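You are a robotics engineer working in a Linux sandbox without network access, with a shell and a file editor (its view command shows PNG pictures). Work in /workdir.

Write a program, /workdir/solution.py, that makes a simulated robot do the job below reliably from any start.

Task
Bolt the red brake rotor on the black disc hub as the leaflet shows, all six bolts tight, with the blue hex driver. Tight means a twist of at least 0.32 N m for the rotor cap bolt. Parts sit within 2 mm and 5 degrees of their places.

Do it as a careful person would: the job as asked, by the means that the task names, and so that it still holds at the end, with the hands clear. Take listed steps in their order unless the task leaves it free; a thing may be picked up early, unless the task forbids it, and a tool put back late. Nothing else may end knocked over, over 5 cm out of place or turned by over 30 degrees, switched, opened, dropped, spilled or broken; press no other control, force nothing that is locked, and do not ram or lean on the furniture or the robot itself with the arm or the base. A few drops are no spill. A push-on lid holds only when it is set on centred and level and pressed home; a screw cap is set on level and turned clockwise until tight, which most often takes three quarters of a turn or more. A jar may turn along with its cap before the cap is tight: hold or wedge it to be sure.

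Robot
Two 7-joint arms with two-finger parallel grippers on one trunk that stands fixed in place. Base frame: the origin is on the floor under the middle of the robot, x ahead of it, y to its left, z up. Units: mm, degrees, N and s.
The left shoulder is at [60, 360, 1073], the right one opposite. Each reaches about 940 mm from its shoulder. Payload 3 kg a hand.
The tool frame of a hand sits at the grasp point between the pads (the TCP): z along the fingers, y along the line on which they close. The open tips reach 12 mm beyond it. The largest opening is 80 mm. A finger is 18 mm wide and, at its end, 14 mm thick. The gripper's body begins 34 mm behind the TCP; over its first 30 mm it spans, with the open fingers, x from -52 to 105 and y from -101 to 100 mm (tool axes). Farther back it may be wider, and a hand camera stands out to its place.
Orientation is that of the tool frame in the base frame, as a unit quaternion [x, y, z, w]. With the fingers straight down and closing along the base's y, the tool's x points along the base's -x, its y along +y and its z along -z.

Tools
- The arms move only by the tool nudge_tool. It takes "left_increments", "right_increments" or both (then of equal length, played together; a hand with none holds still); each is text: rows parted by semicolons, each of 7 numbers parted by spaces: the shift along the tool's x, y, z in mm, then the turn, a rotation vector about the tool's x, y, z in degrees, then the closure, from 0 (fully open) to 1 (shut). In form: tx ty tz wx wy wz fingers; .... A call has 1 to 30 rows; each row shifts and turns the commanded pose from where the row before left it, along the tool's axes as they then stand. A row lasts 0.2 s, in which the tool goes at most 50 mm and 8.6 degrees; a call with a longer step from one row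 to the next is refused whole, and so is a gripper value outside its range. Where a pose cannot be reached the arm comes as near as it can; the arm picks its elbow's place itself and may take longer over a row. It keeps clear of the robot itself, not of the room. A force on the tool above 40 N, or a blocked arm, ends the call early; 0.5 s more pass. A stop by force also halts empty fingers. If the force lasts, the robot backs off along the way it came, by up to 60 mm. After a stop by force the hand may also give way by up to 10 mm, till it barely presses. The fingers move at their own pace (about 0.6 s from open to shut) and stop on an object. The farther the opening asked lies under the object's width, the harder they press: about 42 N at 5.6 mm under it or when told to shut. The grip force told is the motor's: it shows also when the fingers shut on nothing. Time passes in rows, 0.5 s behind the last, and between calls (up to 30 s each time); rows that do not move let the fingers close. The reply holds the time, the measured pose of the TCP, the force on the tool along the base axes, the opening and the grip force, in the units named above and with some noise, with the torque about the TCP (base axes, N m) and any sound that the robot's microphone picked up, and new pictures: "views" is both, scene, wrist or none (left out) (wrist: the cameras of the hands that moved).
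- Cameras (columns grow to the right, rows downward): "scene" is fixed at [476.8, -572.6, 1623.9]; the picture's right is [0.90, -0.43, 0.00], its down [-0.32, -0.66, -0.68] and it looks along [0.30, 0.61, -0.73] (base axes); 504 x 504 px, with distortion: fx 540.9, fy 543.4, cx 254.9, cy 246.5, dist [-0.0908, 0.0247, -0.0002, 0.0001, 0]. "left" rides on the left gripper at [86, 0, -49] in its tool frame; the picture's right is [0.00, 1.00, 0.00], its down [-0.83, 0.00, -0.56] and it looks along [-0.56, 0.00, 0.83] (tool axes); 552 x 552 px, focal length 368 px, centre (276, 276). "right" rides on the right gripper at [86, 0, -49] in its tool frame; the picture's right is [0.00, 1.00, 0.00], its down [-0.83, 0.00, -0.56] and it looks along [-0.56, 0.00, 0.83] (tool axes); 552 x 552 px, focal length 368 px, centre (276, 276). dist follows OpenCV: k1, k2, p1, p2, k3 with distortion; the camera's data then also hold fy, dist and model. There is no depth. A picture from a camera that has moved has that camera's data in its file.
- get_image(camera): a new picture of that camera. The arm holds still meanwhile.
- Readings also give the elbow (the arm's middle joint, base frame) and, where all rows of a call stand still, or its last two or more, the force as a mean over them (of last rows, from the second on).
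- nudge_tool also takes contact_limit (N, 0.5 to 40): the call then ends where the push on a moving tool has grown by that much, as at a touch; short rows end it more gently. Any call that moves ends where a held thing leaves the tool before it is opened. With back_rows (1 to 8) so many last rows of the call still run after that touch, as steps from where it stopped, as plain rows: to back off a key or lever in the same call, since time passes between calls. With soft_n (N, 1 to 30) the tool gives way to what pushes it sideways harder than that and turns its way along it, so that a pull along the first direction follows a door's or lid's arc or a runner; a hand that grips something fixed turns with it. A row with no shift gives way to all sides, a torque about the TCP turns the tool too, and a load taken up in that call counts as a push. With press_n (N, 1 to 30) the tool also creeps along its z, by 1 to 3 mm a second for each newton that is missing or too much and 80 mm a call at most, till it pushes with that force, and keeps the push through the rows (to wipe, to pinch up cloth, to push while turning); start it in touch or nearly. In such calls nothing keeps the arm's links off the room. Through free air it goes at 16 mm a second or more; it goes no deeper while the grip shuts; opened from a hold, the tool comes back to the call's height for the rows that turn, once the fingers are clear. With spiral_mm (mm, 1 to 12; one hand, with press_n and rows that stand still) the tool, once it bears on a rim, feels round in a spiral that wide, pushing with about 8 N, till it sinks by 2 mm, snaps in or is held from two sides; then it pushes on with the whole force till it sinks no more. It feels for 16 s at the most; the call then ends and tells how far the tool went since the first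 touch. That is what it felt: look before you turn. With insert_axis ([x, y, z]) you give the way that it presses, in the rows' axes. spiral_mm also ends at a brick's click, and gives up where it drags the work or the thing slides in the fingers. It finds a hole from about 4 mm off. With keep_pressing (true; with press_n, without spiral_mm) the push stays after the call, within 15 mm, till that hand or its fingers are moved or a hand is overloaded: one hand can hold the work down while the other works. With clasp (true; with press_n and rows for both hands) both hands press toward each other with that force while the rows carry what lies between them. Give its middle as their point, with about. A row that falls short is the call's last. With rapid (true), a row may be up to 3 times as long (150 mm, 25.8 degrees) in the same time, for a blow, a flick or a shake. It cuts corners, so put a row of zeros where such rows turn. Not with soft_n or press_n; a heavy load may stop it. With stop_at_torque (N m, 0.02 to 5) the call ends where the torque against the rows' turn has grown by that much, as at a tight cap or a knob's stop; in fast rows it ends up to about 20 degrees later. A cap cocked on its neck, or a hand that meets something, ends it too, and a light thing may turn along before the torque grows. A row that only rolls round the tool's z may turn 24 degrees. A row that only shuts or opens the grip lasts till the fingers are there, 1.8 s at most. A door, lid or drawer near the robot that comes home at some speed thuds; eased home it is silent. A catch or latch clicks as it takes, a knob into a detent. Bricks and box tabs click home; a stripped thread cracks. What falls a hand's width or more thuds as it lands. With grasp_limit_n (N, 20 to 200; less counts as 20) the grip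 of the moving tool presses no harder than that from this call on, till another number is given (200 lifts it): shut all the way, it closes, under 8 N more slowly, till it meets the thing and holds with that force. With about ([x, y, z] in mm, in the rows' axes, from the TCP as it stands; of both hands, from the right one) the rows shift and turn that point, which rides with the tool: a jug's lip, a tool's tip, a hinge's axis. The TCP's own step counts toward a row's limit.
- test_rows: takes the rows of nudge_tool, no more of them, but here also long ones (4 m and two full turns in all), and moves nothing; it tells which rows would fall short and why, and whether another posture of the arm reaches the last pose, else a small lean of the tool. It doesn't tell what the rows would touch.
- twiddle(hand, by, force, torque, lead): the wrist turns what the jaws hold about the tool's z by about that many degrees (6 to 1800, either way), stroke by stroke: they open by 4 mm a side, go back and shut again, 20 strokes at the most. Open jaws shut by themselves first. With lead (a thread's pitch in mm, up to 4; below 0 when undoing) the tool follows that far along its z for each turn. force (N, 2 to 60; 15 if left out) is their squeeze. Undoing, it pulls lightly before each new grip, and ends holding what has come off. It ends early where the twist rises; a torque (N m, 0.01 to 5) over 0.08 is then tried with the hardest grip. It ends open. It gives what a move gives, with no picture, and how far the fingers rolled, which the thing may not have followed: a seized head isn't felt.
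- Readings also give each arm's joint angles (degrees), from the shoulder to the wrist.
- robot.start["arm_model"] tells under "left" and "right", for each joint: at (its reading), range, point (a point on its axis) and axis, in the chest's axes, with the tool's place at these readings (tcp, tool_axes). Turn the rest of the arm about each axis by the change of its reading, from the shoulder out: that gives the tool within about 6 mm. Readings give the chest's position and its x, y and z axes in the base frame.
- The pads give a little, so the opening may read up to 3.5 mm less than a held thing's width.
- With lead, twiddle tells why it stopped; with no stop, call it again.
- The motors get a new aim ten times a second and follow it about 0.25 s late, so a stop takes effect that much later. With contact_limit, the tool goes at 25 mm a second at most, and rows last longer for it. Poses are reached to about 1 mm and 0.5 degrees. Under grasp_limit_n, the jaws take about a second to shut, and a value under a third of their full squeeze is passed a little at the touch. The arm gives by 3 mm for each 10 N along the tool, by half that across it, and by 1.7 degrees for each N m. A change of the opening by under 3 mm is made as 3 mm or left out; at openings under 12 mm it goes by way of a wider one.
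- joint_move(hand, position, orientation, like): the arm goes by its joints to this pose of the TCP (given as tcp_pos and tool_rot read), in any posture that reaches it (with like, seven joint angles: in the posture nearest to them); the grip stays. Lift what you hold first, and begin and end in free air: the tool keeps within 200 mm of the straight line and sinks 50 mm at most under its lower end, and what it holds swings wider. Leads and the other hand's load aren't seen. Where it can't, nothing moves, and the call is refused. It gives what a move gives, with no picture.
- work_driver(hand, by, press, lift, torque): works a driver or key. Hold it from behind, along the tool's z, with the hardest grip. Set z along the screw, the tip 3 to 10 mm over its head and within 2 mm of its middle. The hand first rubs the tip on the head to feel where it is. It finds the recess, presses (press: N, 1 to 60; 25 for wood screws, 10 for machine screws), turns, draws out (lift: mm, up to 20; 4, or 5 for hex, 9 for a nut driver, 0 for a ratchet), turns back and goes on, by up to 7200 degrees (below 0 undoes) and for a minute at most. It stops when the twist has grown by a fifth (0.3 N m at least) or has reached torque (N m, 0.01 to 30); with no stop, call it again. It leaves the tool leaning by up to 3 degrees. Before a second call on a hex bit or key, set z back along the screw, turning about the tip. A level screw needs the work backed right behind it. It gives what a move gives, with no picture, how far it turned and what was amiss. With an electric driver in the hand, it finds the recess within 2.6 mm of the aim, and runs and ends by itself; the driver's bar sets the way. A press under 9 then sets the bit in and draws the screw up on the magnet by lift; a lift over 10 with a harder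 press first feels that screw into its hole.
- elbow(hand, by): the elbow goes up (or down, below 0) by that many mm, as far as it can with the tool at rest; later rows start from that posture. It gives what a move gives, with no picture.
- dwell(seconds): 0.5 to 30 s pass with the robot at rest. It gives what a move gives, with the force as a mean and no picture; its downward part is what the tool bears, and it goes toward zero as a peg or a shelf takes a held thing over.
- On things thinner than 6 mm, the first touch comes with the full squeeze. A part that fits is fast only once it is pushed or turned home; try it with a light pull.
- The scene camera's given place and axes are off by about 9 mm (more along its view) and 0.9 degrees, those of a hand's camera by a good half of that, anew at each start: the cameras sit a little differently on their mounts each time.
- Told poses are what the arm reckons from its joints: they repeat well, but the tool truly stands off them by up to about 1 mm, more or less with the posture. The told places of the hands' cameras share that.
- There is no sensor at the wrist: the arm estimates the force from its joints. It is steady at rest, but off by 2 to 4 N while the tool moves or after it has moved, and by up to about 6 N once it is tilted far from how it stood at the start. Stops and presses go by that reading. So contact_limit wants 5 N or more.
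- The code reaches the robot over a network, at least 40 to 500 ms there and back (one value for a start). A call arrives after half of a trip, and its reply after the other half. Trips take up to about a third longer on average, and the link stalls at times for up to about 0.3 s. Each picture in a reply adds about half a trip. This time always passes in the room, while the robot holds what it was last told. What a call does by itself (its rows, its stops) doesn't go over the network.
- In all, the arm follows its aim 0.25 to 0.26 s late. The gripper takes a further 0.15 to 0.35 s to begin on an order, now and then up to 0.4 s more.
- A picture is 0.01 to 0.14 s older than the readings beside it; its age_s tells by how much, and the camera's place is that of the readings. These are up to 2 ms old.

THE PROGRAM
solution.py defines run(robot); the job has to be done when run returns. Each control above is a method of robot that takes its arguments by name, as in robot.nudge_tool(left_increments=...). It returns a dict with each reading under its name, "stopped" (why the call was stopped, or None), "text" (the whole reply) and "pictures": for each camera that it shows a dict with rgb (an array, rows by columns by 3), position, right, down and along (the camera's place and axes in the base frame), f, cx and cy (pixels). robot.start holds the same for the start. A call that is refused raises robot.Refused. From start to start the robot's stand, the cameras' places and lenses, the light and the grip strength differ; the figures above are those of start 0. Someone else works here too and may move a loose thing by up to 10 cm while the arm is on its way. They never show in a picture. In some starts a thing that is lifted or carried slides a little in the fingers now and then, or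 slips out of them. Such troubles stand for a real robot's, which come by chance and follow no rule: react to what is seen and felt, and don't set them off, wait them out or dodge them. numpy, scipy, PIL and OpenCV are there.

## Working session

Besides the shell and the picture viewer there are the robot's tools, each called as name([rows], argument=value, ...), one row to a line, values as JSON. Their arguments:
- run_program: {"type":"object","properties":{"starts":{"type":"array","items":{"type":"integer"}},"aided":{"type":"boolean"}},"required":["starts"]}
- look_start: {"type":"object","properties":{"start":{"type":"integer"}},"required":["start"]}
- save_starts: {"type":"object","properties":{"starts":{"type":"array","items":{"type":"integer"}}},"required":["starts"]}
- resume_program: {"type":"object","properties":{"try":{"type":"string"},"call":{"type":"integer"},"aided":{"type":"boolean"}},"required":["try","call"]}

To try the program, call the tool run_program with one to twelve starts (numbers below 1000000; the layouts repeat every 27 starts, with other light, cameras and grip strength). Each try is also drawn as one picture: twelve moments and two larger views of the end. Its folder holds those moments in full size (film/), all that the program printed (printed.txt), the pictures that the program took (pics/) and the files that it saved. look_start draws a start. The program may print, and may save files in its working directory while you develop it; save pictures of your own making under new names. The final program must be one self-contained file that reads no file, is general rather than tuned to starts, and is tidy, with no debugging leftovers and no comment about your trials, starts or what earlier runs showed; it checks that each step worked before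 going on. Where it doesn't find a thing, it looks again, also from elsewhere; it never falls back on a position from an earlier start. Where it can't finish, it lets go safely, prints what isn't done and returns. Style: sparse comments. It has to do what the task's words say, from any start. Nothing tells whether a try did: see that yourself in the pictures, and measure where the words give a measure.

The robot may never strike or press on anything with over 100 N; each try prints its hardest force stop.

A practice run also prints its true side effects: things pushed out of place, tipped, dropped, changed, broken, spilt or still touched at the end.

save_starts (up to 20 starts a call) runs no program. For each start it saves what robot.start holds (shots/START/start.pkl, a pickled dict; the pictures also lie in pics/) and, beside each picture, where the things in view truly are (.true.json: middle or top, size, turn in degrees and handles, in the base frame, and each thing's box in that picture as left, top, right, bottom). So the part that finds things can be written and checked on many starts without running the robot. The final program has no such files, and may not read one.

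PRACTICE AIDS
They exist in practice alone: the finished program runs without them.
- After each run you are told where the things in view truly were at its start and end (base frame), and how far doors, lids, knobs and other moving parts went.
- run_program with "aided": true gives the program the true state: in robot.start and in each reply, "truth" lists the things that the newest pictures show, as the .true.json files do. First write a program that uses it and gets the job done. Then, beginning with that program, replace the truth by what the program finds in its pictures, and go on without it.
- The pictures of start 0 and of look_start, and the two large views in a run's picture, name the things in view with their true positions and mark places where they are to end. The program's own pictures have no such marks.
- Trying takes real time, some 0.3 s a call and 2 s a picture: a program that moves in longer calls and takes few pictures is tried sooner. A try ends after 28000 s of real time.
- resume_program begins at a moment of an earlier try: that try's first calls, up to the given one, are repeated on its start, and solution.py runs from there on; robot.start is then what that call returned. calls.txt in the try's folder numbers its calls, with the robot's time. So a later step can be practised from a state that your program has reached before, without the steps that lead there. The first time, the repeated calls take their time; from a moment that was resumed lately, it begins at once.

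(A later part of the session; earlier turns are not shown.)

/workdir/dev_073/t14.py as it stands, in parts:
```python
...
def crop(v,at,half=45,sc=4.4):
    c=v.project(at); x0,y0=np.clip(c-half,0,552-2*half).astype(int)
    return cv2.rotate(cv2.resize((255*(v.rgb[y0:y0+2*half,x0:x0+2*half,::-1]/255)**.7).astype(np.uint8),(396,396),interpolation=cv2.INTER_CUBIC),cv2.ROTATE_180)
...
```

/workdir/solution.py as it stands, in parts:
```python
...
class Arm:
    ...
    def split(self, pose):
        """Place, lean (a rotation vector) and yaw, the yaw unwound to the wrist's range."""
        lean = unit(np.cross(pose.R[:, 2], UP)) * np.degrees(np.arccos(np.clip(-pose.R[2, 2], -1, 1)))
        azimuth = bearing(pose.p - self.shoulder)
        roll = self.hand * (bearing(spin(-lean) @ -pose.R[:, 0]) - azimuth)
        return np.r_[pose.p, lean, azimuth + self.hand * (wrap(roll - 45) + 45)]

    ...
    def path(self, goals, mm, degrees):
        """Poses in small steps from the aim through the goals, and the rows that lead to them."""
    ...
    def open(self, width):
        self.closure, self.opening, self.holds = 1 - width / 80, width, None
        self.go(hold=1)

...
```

run_program(starts=[267,268,269,270,271,272,273,274,275,276,277,278], aided=false)

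```text
start 267: the program ran to its end; ended at 1635 s after 820 calls; force stops 0; side effects: none; picture: runs/073_start267/film.png
truly, at the start (base frame, mm): red brake rotor middle [760.0, 190.0, 838.0], turned -70.0 degrees; rotor cap bolt middle [690.0, -80.0, 825.0], turned -90.0 degrees; rotor cap bolt middle [690.0, -108.0, 825.0], turned -90.0 degrees; rotor cap bolt middle [690.0, -136.0, 825.0], turned -90.0 degrees; rotor cap bolt middle [690.0, -164.0, 825.0], turned -90.0 degrees; rotor cap bolt middle [690.0, -192.0, 825.0], turned -90.0 degrees; rotor cap bolt middle [690.0, -220.0, 825.0], turned -90.0 degrees; blue hex driver middle [800.0, -170.0, 871.0], turned -90.0 degrees; rotor job board middle [740.0, 20.0, 824.0], turned -90.0 degrees; black disc hub middle [785.0, 20.0, 877.0], turned -90.0 degrees; green star driver middle [730.0, 479.0, 806.0], turned -90.0 degrees
truly, at the end (base frame, mm): red brake rotor middle [651.0, 49.0, 931.0], turned -89.0 degrees; rotor cap bolt middle [631.0, 39.0, 931.0], turned 1.0 degrees; rotor cap bolt middle [669.0, 37.0, 931.0], turned -62.0 degrees; rotor cap bolt middle [633.0, 61.0, 931.0], turned -76.0 degrees; rotor cap bolt middle [671.0, 59.0, 931.0], turned -67.0 degrees; rotor cap bolt middle [650.0, 27.0, 931.0], turned -14.0 degrees
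truly, parts that move: mountain bike axle turns from 0 (shut) to 360 (open) degrees: -0 at the start, -0 to -0 on the way, -0 at the end
tighten: the driver is not in the fingers
recover_driver: the fallen part is not in the fingers
recover_driver: the fallen part is not in the fingers
take_driver: the driver is not in the fingers
Done: the rotor is on the hub and its six bolts are tight.

start 268: the program ran to its end; ended at 1202 s after 554 calls; force stops 1, the hardest at 40 N; side effects: none; picture: runs/073_start268/film.png
truly, at the start (base frame, mm): red brake rotor middle [810.0, 140.0, 838.0], turned -70.0 degrees; rotor cap bolt middle [740.0, -130.0, 825.0], turned -90.0 degrees; rotor cap bolt middle [740.0, -158.0, 825.0], turned -90.0 degrees; rotor cap bolt middle [740.0, -186.0, 825.0], turned -90.0 degrees; rotor cap bolt middle [740.0, -214.0, 825.0], turned -90.0 degrees; rotor cap bolt middle [740.0, -242.0, 825.0], turned -90.0 degrees; rotor cap bolt middle [740.0, -270.0, 825.0], turned -90.0 degrees; blue hex driver middle [850.0, -220.0, 871.0], turned -90.0 degrees; green star driver middle [780.0, 429.0, 806.0], turned -90.0 degrees; black disc hub middle [835.0, -30.0, 877.0], turned -90.0 degrees; rotor job board middle [790.0, -30.0, 824.0], turned -90.0 degrees
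truly, at the end (base frame, mm): red brake rotor middle [707.0, -2.0, 931.0], turned -91.0 degrees; rotor cap bolt middle [725.0, -15.0, 931.0], turned -50.0 degrees; rotor cap bolt middle [709.0, 20.0, 931.0], turned -117.0 degrees; rotor cap bolt middle [727.0, 7.0, 931.0], turned -70.0 degrees; rotor cap bolt middle [705.0, -24.0, 931.0], turned -4.0 degrees
Done: the rotor is on the hub and its six bolts are tight.

start 269: the program ran to its end; ended at 1513 s after 649 calls; force stops 0; side effects: none; picture: runs/073_start269/film.png
truly, at the start (base frame, mm): red brake rotor middle [760.0, 190.0, 838.0], turned -70.0 degrees; rotor cap bolt middle [690.0, -80.0, 825.0], turned -90.0 degrees; rotor cap bolt middle [690.0, -108.0, 825.0], turned -90.0 degrees; rotor cap bolt middle [690.0, -136.0, 825.0], turned -90.0 degrees; rotor cap bolt middle [690.0, -164.0, 825.0], turned -90.0 degrees; rotor cap bolt middle [690.0, -192.0, 825.0], turned -90.0 degrees; rotor cap bolt middle [690.0, -220.0, 825.0], turned -90.0 degrees; blue hex driver middle [800.0, -170.0, 871.0], turned -90.0 degrees; green star driver middle [730.0, 479.0, 806.0], turned -90.0 degrees; rotor job board middle [740.0, 20.0, 824.0], turned -90.0 degrees; black disc hub middle [785.0, 20.0, 877.0], turned -90.0 degrees
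truly, at the end (base frame, mm): red brake rotor middle [649.0, 48.0, 931.0], turned -88.0 degrees; rotor cap bolt middle [630.0, 38.0, 931.0], turned 18.0 degrees; rotor cap bolt middle [668.0, 36.0, 931.0], turned -46.0 degrees; rotor cap bolt middle [631.0, 60.0, 931.0], turned -59.0 degrees; rotor cap bolt middle [669.0, 58.0, 931.0], turned -86.0 degrees; rotor cap bolt middle [648.0, 26.0, 931.0], turned -22.0 degrees
Done: the rotor is on the hub and its six bolts are tight.

start 270: the program ran to its end; ended at 1371 s after 714 calls; force stops 0; side effects: none; picture: runs/073_start270/film.png
truly, at the start (base frame, mm): red brake rotor middle [760.0, 240.0, 838.0], turned -70.0 degrees; rotor cap bolt middle [690.0, -30.0, 825.0], turned -90.0 degrees; rotor cap bolt middle [690.0, -58.0, 825.0], turned -90.0 degrees; rotor cap bolt middle [690.0, -86.0, 825.0], turned -90.0 degrees; rotor cap bolt middle [690.0, -114.0, 825.0], turned -90.0 degrees; rotor cap bolt middle [690.0, -142.0, 825.0], turned -90.0 degrees; rotor cap bolt middle [690.0, -170.0, 825.0], turned -90.0 degrees; blue hex driver middle [800.0, -120.0, 871.0], turned -90.0 degrees; green star driver middle [730.0, 529.0, 806.0], turned -90.0 degrees; black disc hub middle [785.0, 70.0, 877.0], turned -90.0 degrees; rotor job board middle [740.0, 70.0, 824.0], turned -90.0 degrees
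truly, at the end (base frame, mm): red brake rotor middle [652.0, 98.0, 931.0], turned -90.0 degrees; rotor cap bolt middle [633.0, 88.0, 931.0], turned -6.0 degrees; rotor cap bolt middle [671.0, 85.0, 931.0], turned -73.0 degrees; rotor cap bolt middle [634.0, 110.0, 931.0], turned -77.0 degrees; rotor cap bolt middle [672.0, 107.0, 931.0], turned -73.0 degrees; rotor cap bolt middle [651.0, 75.0, 931.0], turned -13.0 degrees
truly, parts that move: mountain bike axle turns from 0 (shut) to 360 (open) degrees: -0 at the start, -0 to -0 on the way, -0 at the end
mount_rotor: the rotor is not in the fingers
mount_rotor: the rotor is not where it should be
Done: the rotor is on the hub and its six bolts are tight.

start 271: the program ran to its end; ended at 1236 s after 533 calls; force stops 0; side effects: none; picture: runs/073_start271/film.png
truly, at the start (base frame, mm): red brake rotor middle [660.0, 190.0, 838.0], turned -70.0 degrees; rotor cap bolt middle [590.0, -80.0, 825.0], turned -90.0 degrees; rotor cap bolt middle [590.0, -108.0, 825.0], turned -90.0 degrees; rotor cap bolt middle [590.0, -136.0, 825.0], turned -90.0 degrees; rotor cap bolt middle [590.0, -164.0, 825.0], turned -90.0 degrees; rotor cap bolt middle [590.0, -192.0, 825.0], turned -90.0 degrees; rotor cap bolt middle [590.0, -220.0, 825.0], turned -90.0 degrees; blue hex driver middle [700.0, -170.0, 871.0], turned -90.0 degrees; black disc hub middle [685.0, 20.0, 877.0], turned -90.0 degrees; green star driver middle [630.0, 479.0, 806.0], turned -90.0 degrees; rotor job board middle [640.0, 20.0, 824.0], turned -90.0 degrees; rotor leaflet middle [860.0, -230.0, 933.0], turned -90.0 degrees; tyre lever middle [749.0, 553.0, 803.0], turned -86.0 degrees; tyre lever middle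 [786.0, 553.0, 803.0], turned -94.0 degrees
truly, at the end (base frame, mm): red brake rotor middle [687.0, 22.0, 931.0], turned -91.0 degrees; rotor cap bolt middle [667.0, 13.0, 931.0], turned -66.0 degrees; rotor cap bolt middle [705.0, 9.0, 931.0], turned -126.0 degrees; rotor cap bolt middle [689.0, 44.0, 931.0], turned -9.0 degrees; rotor cap bolt middle [669.0, 34.0, 931.0], turned -78.0 degrees; rotor cap bolt middle [707.0, 31.0, 931.0], turned -65.0 degrees; rotor cap bolt middle [685.0, 0.0, 931.0], turned -11.0 degrees; green star driver middle [630.0, 479.0, 806.0], turned -90.0 degrees; blue hex driver middle [699.0, -168.0, 871.0], turned -90.0 degrees
truly, parts that move: mountain bike axle turns from 0 (shut) to 360 (open) degrees: -0 at the start, -0 to -0 on the way, -0 at the end
Done: the rotor is on the hub and its six bolts are tight.

start 272: the program ran to its end; ended at 1468 s after 620 calls; force stops 0; side effects: none; picture: runs/073_start272/film.png
truly, at the start (base frame, mm): red brake rotor middle [710.0, 190.0, 838.0], turned -70.0 degrees; rotor cap bolt middle [640.0, -80.0, 825.0], turned -90.0 degrees; rotor cap bolt middle [640.0, -108.0, 825.0], turned -90.0 degrees; rotor cap bolt middle [640.0, -136.0, 825.0], turned -90.0 degrees; rotor cap bolt middle [640.0, -164.0, 825.0], turned -90.0 degrees; rotor cap bolt middle [640.0, -192.0, 825.0], turned -90.0 degrees; rotor cap bolt middle [640.0, -220.0, 825.0], turned -90.0 degrees; blue hex driver middle [750.0, -170.0, 871.0], turned -90.0 degrees; black disc hub middle [735.0, 20.0, 877.0], turned -90.0 degrees; rotor leaflet middle [910.0, -230.0, 933.0], turned -90.0 degrees; rotor job board middle [690.0, 20.0, 824.0], turned -90.0 degrees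; green star driver middle [680.0, 479.0, 806.0], turned -90.0 degrees
truly, at the end (base frame, mm): red brake rotor middle [700.0, 34.0, 931.0], turned -90.0 degrees; rotor cap bolt middle [700.0, 56.0, 931.0], turned 67.0 degrees; rotor cap bolt middle [681.0, 46.0, 931.0], turned -55.0 degrees; rotor cap bolt middle [719.0, 44.0, 931.0], turned -59.0 degrees; rotor cap bolt middle [698.0, 12.0, 931.0], turned 0.0 degrees; green star driver middle [680.0, 479.0, 806.0], turned -90.0 degrees
Done: the rotor is on the hub and its six bolts are tight.

start 273: the program ran to its end; ended at 1303 s after 555 calls; force stops 0; side effects: none; picture: runs/073_start273/film.png
truly, at the start (base frame, mm): red brake rotor middle [710.0, 140.0, 838.0], turned -70.0 degrees; rotor cap bolt middle [640.0, -130.0, 825.0], turned -90.0 degrees; rotor cap bolt middle [640.0, -158.0, 825.0], turned -90.0 degrees; rotor cap bolt middle [640.0, -186.0, 825.0], turned -90.0 degrees; rotor cap bolt middle [640.0, -214.0, 825.0], turned -90.0 degrees; rotor cap bolt middle [640.0, -242.0, 825.0], turned -90.0 degrees; rotor cap bolt middle [640.0, -270.0, 825.0], turned -90.0 degrees; blue hex driver middle [750.0, -220.0, 871.0], turned -90.0 degrees; green star driver middle [680.0, 429.0, 806.0], turned -90.0 degrees; black disc hub middle [735.0, -30.0, 877.0], turned -90.0 degrees; rotor job board middle [690.0, -30.0, 824.0], turned -90.0 degrees; rotor leaflet middle [910.0, -280.0, 933.0], turned -90.0 degrees; tyre lever middle [799.0, 503.0, 803.0], turned -86.0 degrees; tyre lever middle [836.0, 503.0, 803.0], turned -94.0 degrees
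truly, at the end (base frame, mm): red brake rotor middle [735.0, -29.0, 931.0], turned -90.0 degrees; rotor cap bolt middle [716.0, -39.0, 931.0], turned -54.0 degrees; rotor cap bolt middle [754.0, -41.0, 931.0], turned -122.0 degrees; rotor cap bolt middle [736.0, -7.0, 931.0], turned -2.0 degrees; rotor cap bolt middle [717.0, -17.0, 931.0], turned -63.0 degrees; rotor cap bolt middle [755.0, -19.0, 931.0], turned -65.0 degrees; rotor cap bolt middle [734.0, -51.0, 931.0], turned -3.0 degrees; green star driver middle [680.0, 429.0, 806.0], turned -90.0 degrees
truly, parts that move: mountain bike axle turns from 0 (shut) to 360 (open) degrees: -0 at the start, -0 to -0 on the way, -0 at the end
Done: the rotor is on the hub and its six bolts are tight.

start 274: the program ran to its end; ended at 1359 s after 607 calls; force stops 1, the hardest at 40 N; side effects: none; picture: runs/073_start274/film.png
truly, at the start (base frame, mm): red brake rotor middle [810.0, 140.0, 838.0], turned -70.0 degrees; rotor cap bolt middle [740.0, -130.0, 825.0], turned -90.0 degrees; rotor cap bolt middle [740.0, -158.0, 825.0], turned -90.0 degrees; rotor cap bolt middle [740.0, -186.0, 825.0], turned -90.0 degrees; rotor cap bolt middle [740.0, -214.0, 825.0], turned -90.0 degrees; rotor cap bolt middle [740.0, -242.0, 825.0], turned -90.0 degrees; rotor cap bolt middle [740.0, -270.0, 825.0], turned -90.0 degrees; green star driver middle [780.0, 429.0, 806.0], turned -90.0 degrees; blue hex driver middle [850.0, -220.0, 871.0], turned -90.0 degrees
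truly, at the end (base frame, mm): red brake rotor middle [703.0, -4.0, 931.0], turned -89.0 degrees; rotor cap bolt middle [683.0, -13.0, 931.0], turned -4.0 degrees; rotor cap bolt middle [721.0, -16.0, 931.0], turned -70.0 degrees; rotor cap bolt middle [723.0, 6.0, 931.0], turned -69.0 degrees; rotor cap bolt middle [702.0, -26.0, 931.0], turned -12.0 degrees
take_bolt: the right hand was stopped in row 1 (right hand): the force on the tool passed its limit at 40 N (the readings are from after the stop); the commanded pose is now the measured one
Done: the rotor is on the hub and its six bolts are tight.

start 275: the program ran to its end; ended at 1242 s after 574 calls; force stops 1, the hardest at 40 N; side effects: none; picture: runs/073_start275/film.png
truly, at the start (base frame, mm): red brake rotor middle [760.0, 190.0, 838.0], turned -70.0 degrees; rotor cap bolt middle [690.0, -80.0, 825.0], turned -90.0 degrees; rotor cap bolt middle [690.0, -108.0, 825.0], turned -90.0 degrees; rotor cap bolt middle [690.0, -136.0, 825.0], turned -90.0 degrees; rotor cap bolt middle [690.0, -164.0, 825.0], turned -90.0 degrees; rotor cap bolt middle [690.0, -192.0, 825.0], turned -90.0 degrees; rotor cap bolt middle [690.0, -220.0, 825.0], turned -90.0 degrees; green star driver middle [730.0, 479.0, 806.0], turned -90.0 degrees; black disc hub middle [785.0, 20.0, 877.0], turned -90.0 degrees; rotor job board middle [740.0, 20.0, 824.0], turned -90.0 degrees; blue hex driver middle [800.0, -170.0, 871.0], turned -90.0 degrees
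truly, at the end (base frame, mm): red brake rotor middle [653.0, 47.0, 931.0], turned -95.0 degrees; rotor cap bolt middle [633.0, 38.0, 931.0], turned -8.0 degrees; rotor cap bolt middle [671.0, 33.0, 931.0], turned -60.0 degrees; rotor cap bolt middle [673.0, 55.0, 931.0], turned -71.0 degrees; rotor cap bolt middle [650.0, 25.0, 931.0], turned -17.0 degrees
truly, parts that move: mountain bike axle turns from 0 (shut) to 360 (open) degrees: -0 at the start, -0 to -0 on the way, -0 at the end
Done: the rotor is on the hub and its six bolts are tight.

start 276: the program ran to its end; ended at 1185 s after 575 calls; force stops 0; side effects: none; picture: runs/073_start276/film.png
truly, at the start (base frame, mm): red brake rotor middle [760.0, 240.0, 838.0], turned -70.0 degrees; rotor cap bolt middle [690.0, -30.0, 825.0], turned -90.0 degrees; rotor cap bolt middle [690.0, -58.0, 825.0], turned -90.0 degrees; rotor cap bolt middle [690.0, -86.0, 825.0], turned -90.0 degrees; rotor cap bolt middle [690.0, -114.0, 825.0], turned -90.0 degrees; rotor cap bolt middle [690.0, -142.0, 825.0], turned -90.0 degrees; rotor cap bolt middle [690.0, -170.0, 825.0], turned -90.0 degrees; blue hex driver middle [800.0, -120.0, 871.0], turned -90.0 degrees; rotor leaflet middle [960.0, -180.0, 933.0], turned -90.0 degrees; green star driver middle [730.0, 529.0, 806.0], turned -90.0 degrees; black disc hub middle [785.0, 70.0, 877.0], turned -90.0 degrees; rotor job board middle [740.0, 70.0, 824.0], turned -90.0 degrees
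truly, at the end (base frame, mm): red brake rotor middle [653.0, 98.0, 931.0], turned -89.0 degrees; rotor cap bolt middle [633.0, 89.0, 931.0], turned -2.0 degrees; rotor cap bolt middle [671.0, 86.0, 931.0], turned -44.0 degrees; rotor cap bolt middle [635.0, 111.0, 931.0], turned -79.0 degrees; rotor cap bolt middle [673.0, 108.0, 931.0], turned -64.0 degrees; rotor cap bolt middle [652.0, 76.0, 931.0], turned -12.0 degrees
Done: the rotor is on the hub and its six bolts are tight.

start 277: the program ran to its end; ended at 1206 s after 556 calls; force stops 0; side effects: none; picture: runs/073_start277/film.png
truly, at the start (base frame, mm): red brake rotor middle [660.0, 190.0, 838.0], turned -70.0 degrees; rotor cap bolt middle [590.0, -80.0, 825.0], turned -90.0 degrees; rotor cap bolt middle [590.0, -108.0, 825.0], turned -90.0 degrees; rotor cap bolt middle [590.0, -136.0, 825.0], turned -90.0 degrees; rotor cap bolt middle [590.0, -164.0, 825.0], turned -90.0 degrees; rotor cap bolt middle [590.0, -192.0, 825.0], turned -90.0 degrees; rotor cap bolt middle [590.0, -220.0, 825.0], turned -90.0 degrees; blue hex driver middle [700.0, -170.0, 871.0], turned -90.0 degrees; black disc hub middle [685.0, 20.0, 877.0], turned -90.0 degrees; rotor job board middle [640.0, 20.0, 824.0], turned -90.0 degrees; rotor leaflet middle [860.0, -230.0, 933.0], turned -90.0 degrees; green star driver middle [630.0, 479.0, 806.0], turned -90.0 degrees
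truly, at the end (base frame, mm): red brake rotor middle [687.0, 21.0, 931.0], turned -90.0 degrees; rotor cap bolt middle [667.0, 11.0, 931.0], turned 83.0 degrees; rotor cap bolt middle [705.0, 9.0, 931.0], turned -121.0 degrees; rotor cap bolt middle [688.0, 43.0, 931.0], turned 18.0 degrees; rotor cap bolt middle [669.0, 33.0, 931.0], turned -98.0 degrees; rotor cap bolt middle [707.0, 31.0, 931.0], turned -64.0 degrees; rotor cap bolt middle [686.0, -1.0, 931.0], turned -7.0 degrees; green star driver middle [630.0, 479.0, 806.0], turned -90.0 degrees; blue hex driver middle [702.0, -171.0, 871.0], turned -90.0 degrees
Done: the rotor is on the hub and its six bolts are tight.

start 278: the program ran to its end; ended at 1837 s after 761 calls; force stops 0; side effects: none; picture: runs/073_start278/film.png
truly, at the start (base frame, mm): red brake rotor middle [710.0, 190.0, 838.0], turned -70.0 degrees; rotor cap bolt middle [640.0, -80.0, 825.0], turned -90.0 degrees; rotor cap bolt middle [640.0, -108.0, 825.0], turned -90.0 degrees; rotor cap bolt middle [640.0, -136.0, 825.0], turned -90.0 degrees; rotor cap bolt middle [640.0, -164.0, 825.0], turned -90.0 degrees; rotor cap bolt middle [640.0, -192.0, 825.0], turned -90.0 degrees; rotor cap bolt middle [640.0, -220.0, 825.0], turned -90.0 degrees; blue hex driver middle [750.0, -170.0, 871.0], turned -90.0 degrees; black disc hub middle [735.0, 20.0, 877.0], turned -90.0 degrees; rotor job board middle [690.0, 20.0, 824.0], turned -90.0 degrees; green star driver middle [680.0, 479.0, 806.0], turned -90.0 degrees; rotor leaflet middle [910.0, -230.0, 933.0], turned -90.0 degrees
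truly, at the end (base frame, mm): red brake rotor middle [699.0, 35.0, 931.0], turned -91.0 degrees; rotor cap bolt middle [700.0, 57.0, 931.0], turned 55.0 degrees; rotor cap bolt middle [681.0, 47.0, 931.0], turned -58.0 degrees; rotor cap bolt middle [719.0, 45.0, 931.0], turned -70.0 degrees; rotor cap bolt middle [697.0, 13.0, 931.0], turned -14.0 degrees; green star driver middle [680.0, 479.0, 806.0], turned -90.0 degrees
start_bolt: the bolt does not enter its hole
start_bolt: the bolt does not enter its hole
Done: the rotor is on the hub and its six bolts are tight.
```

```bash
cd /workdir; cat > dev/endsheet.py <<'E'
import sys,glob,os
from PIL import Image, ImageDraw
run=sys.argv[1]
ds=sorted(glob.glob(f'/workdir/runs/{run}_start*'))
W=320
sheet=Image.new('RGB',(W*6,W*4))
for i,d in enumerate(ds):
    p=sorted(glob.glob(d+'/pics/*right*.png'),key=lambda s:int(os.path.basename(s).split('_')[0]))[-1]
    im=Image.open(p).convert('RGB').crop((176,176,376,376)).resize((W,W),Image.LANCZOS)
    ImageDraw.Draw(im).text((4,4),d[-3:]+' '+os.path.basename(p),fill='yellow')
    sheet.paste(im,((i%3)*2*W,(i//3)*W))
    im=Image.open(d+'/film.png').convert('RGB').crop((760,600,1160,1000)).resize((W,W),Image.LANCZOS)
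    sheet.paste(im,((i%3)*2*W+W,(i//3)*W))
sheet.save('/workdir/v/end_%s.png'%run)
E
python3 dev/endsheet.py 073; md5sum solution.py runs/073_start278/solution.py
```

```text
d106a3c33dfb045111c98dd9481ce64c  solution.py
d106a3c33dfb045111c98dd9481ce64c  runs/073_start278/solution.py
```

View /workdir/v/end_073.png

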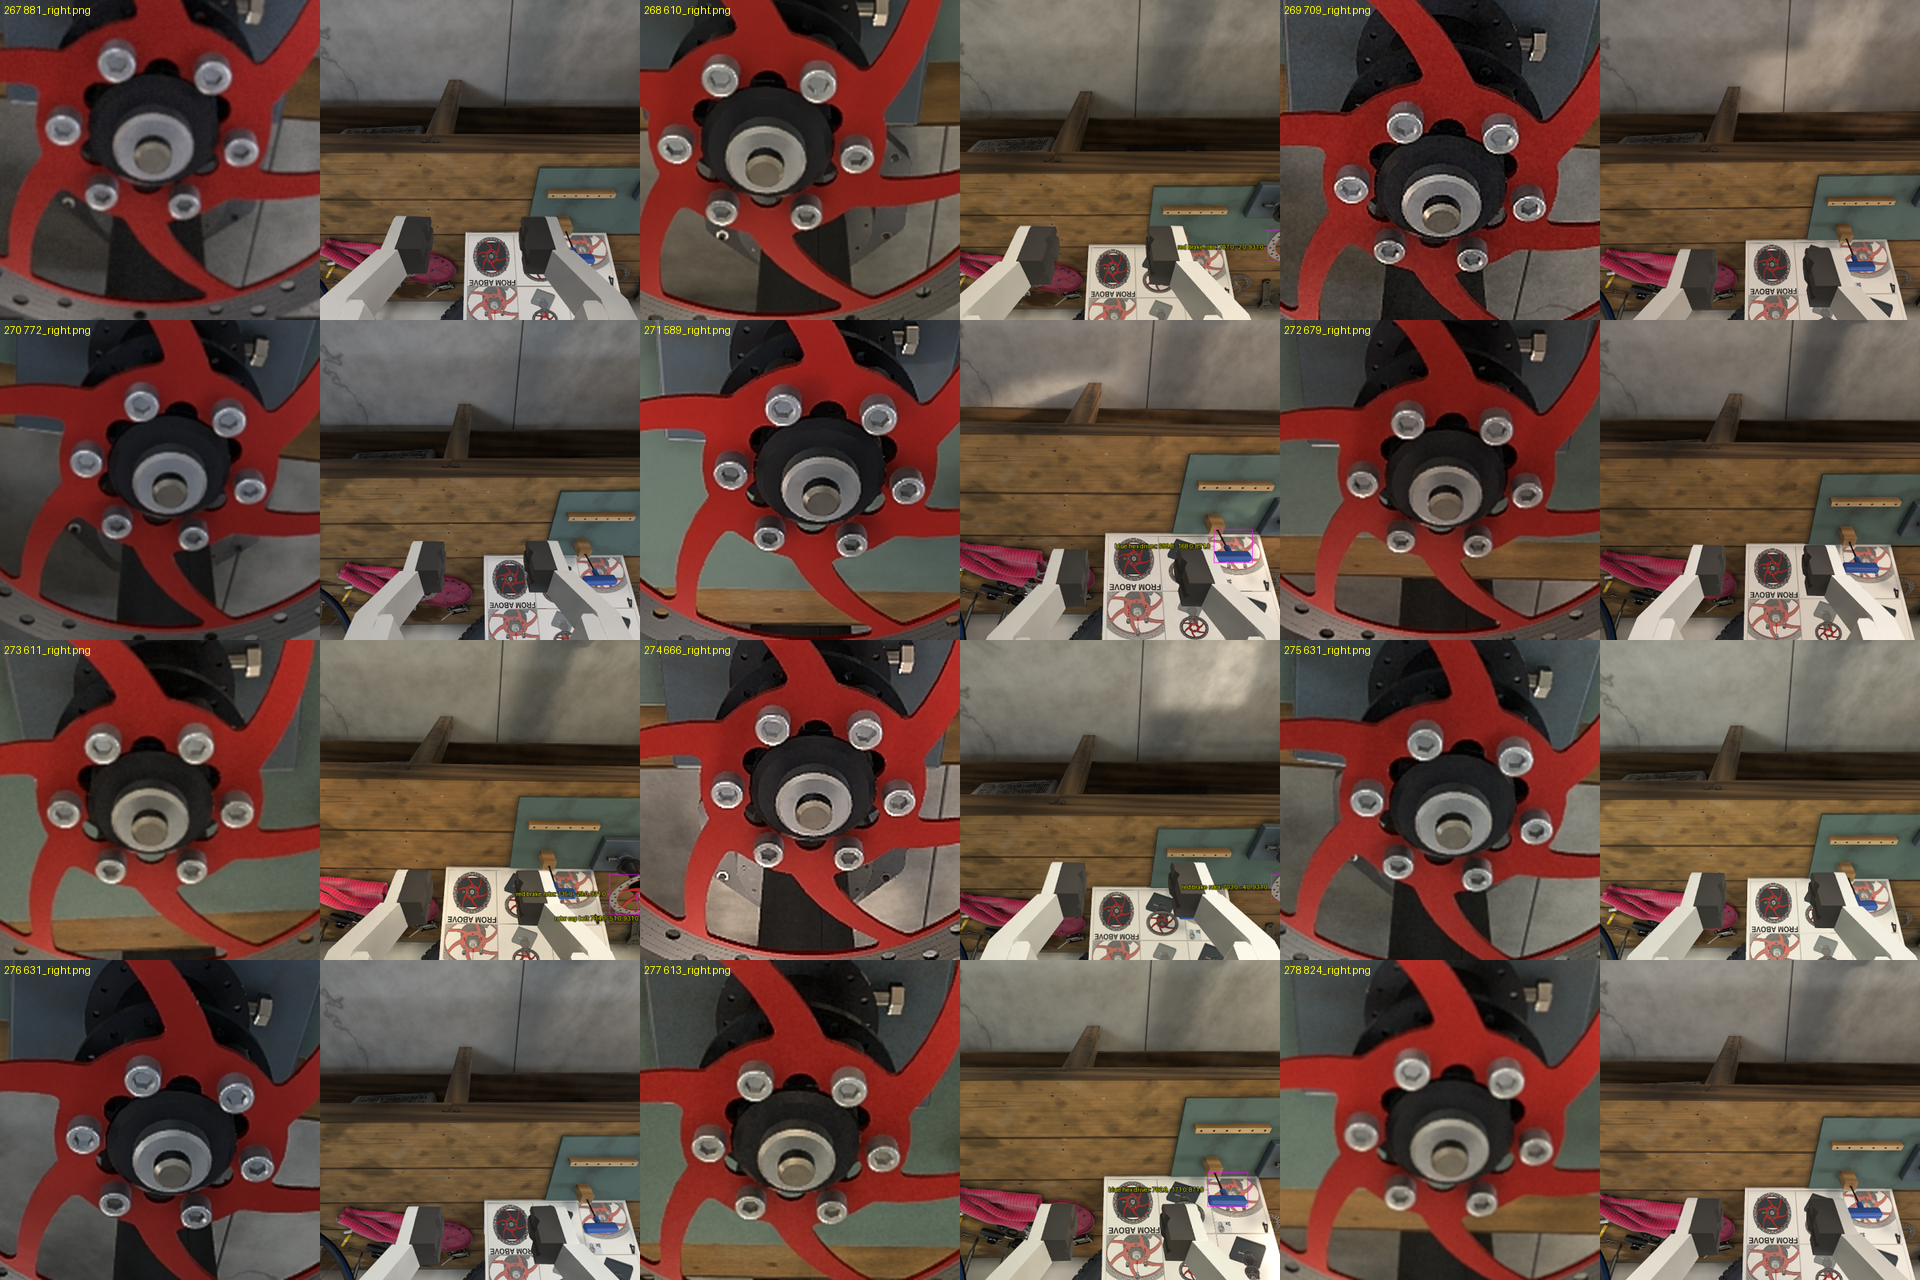

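View /workdir/runs/073_start267/film.png

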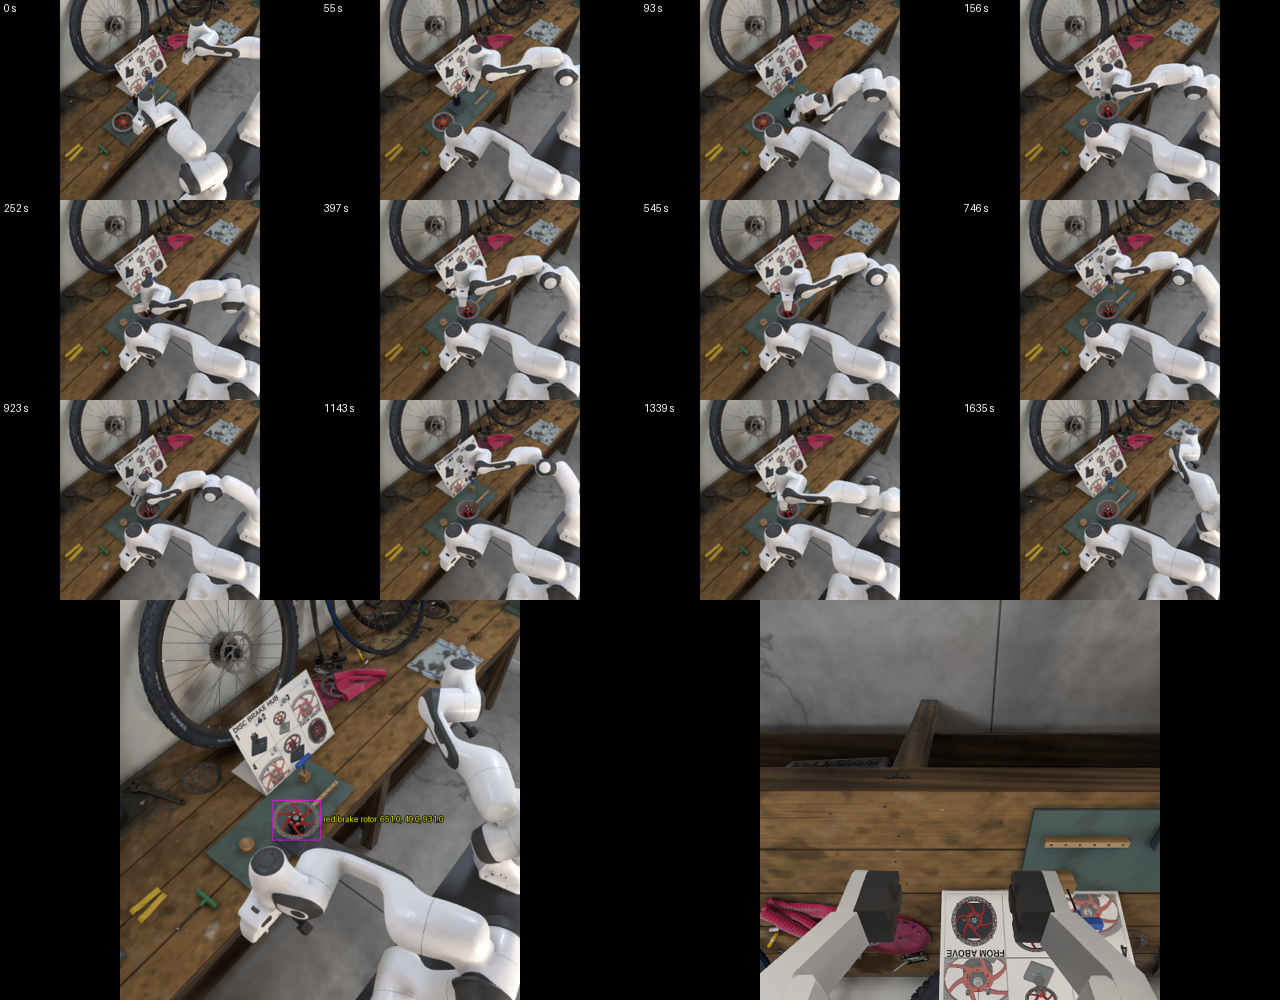

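```bash
cd /workdir; python3 - <<'E'
from PIL import Image
s=Image.new('RGB',(1600,800))
for i,n in enumerate((268,274)):
    s.paste(Image.open(f'runs/073_start{n}/film.png').convert('RGB').crop((120,600,520,1000)).resize((800,800),Image.LANCZOS),(800*i,0))
s.save('v/a.png')
E
```

```text
(no output)
```

View /workdir/v/a.png

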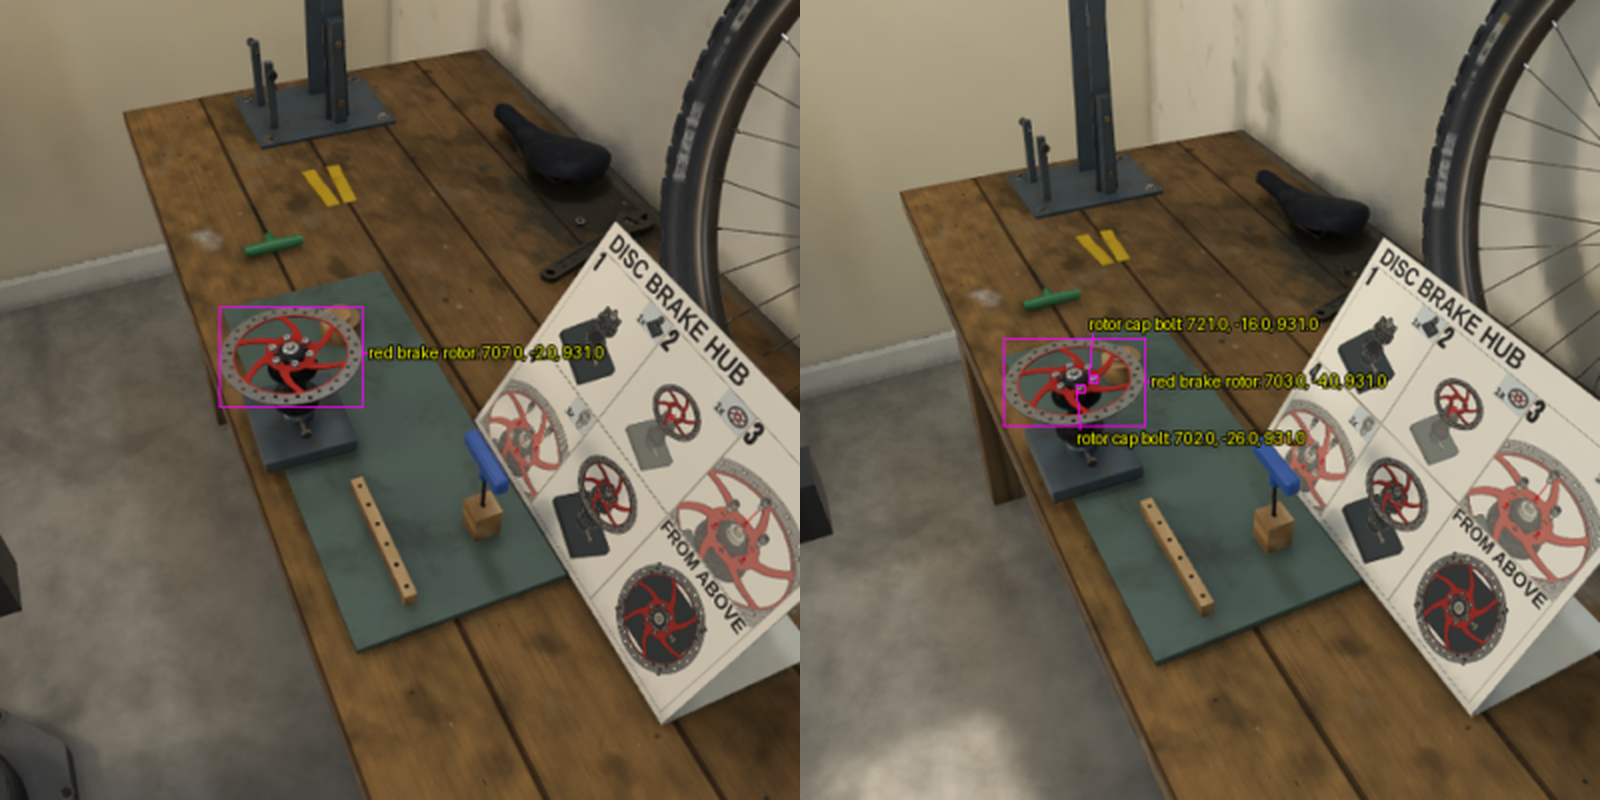

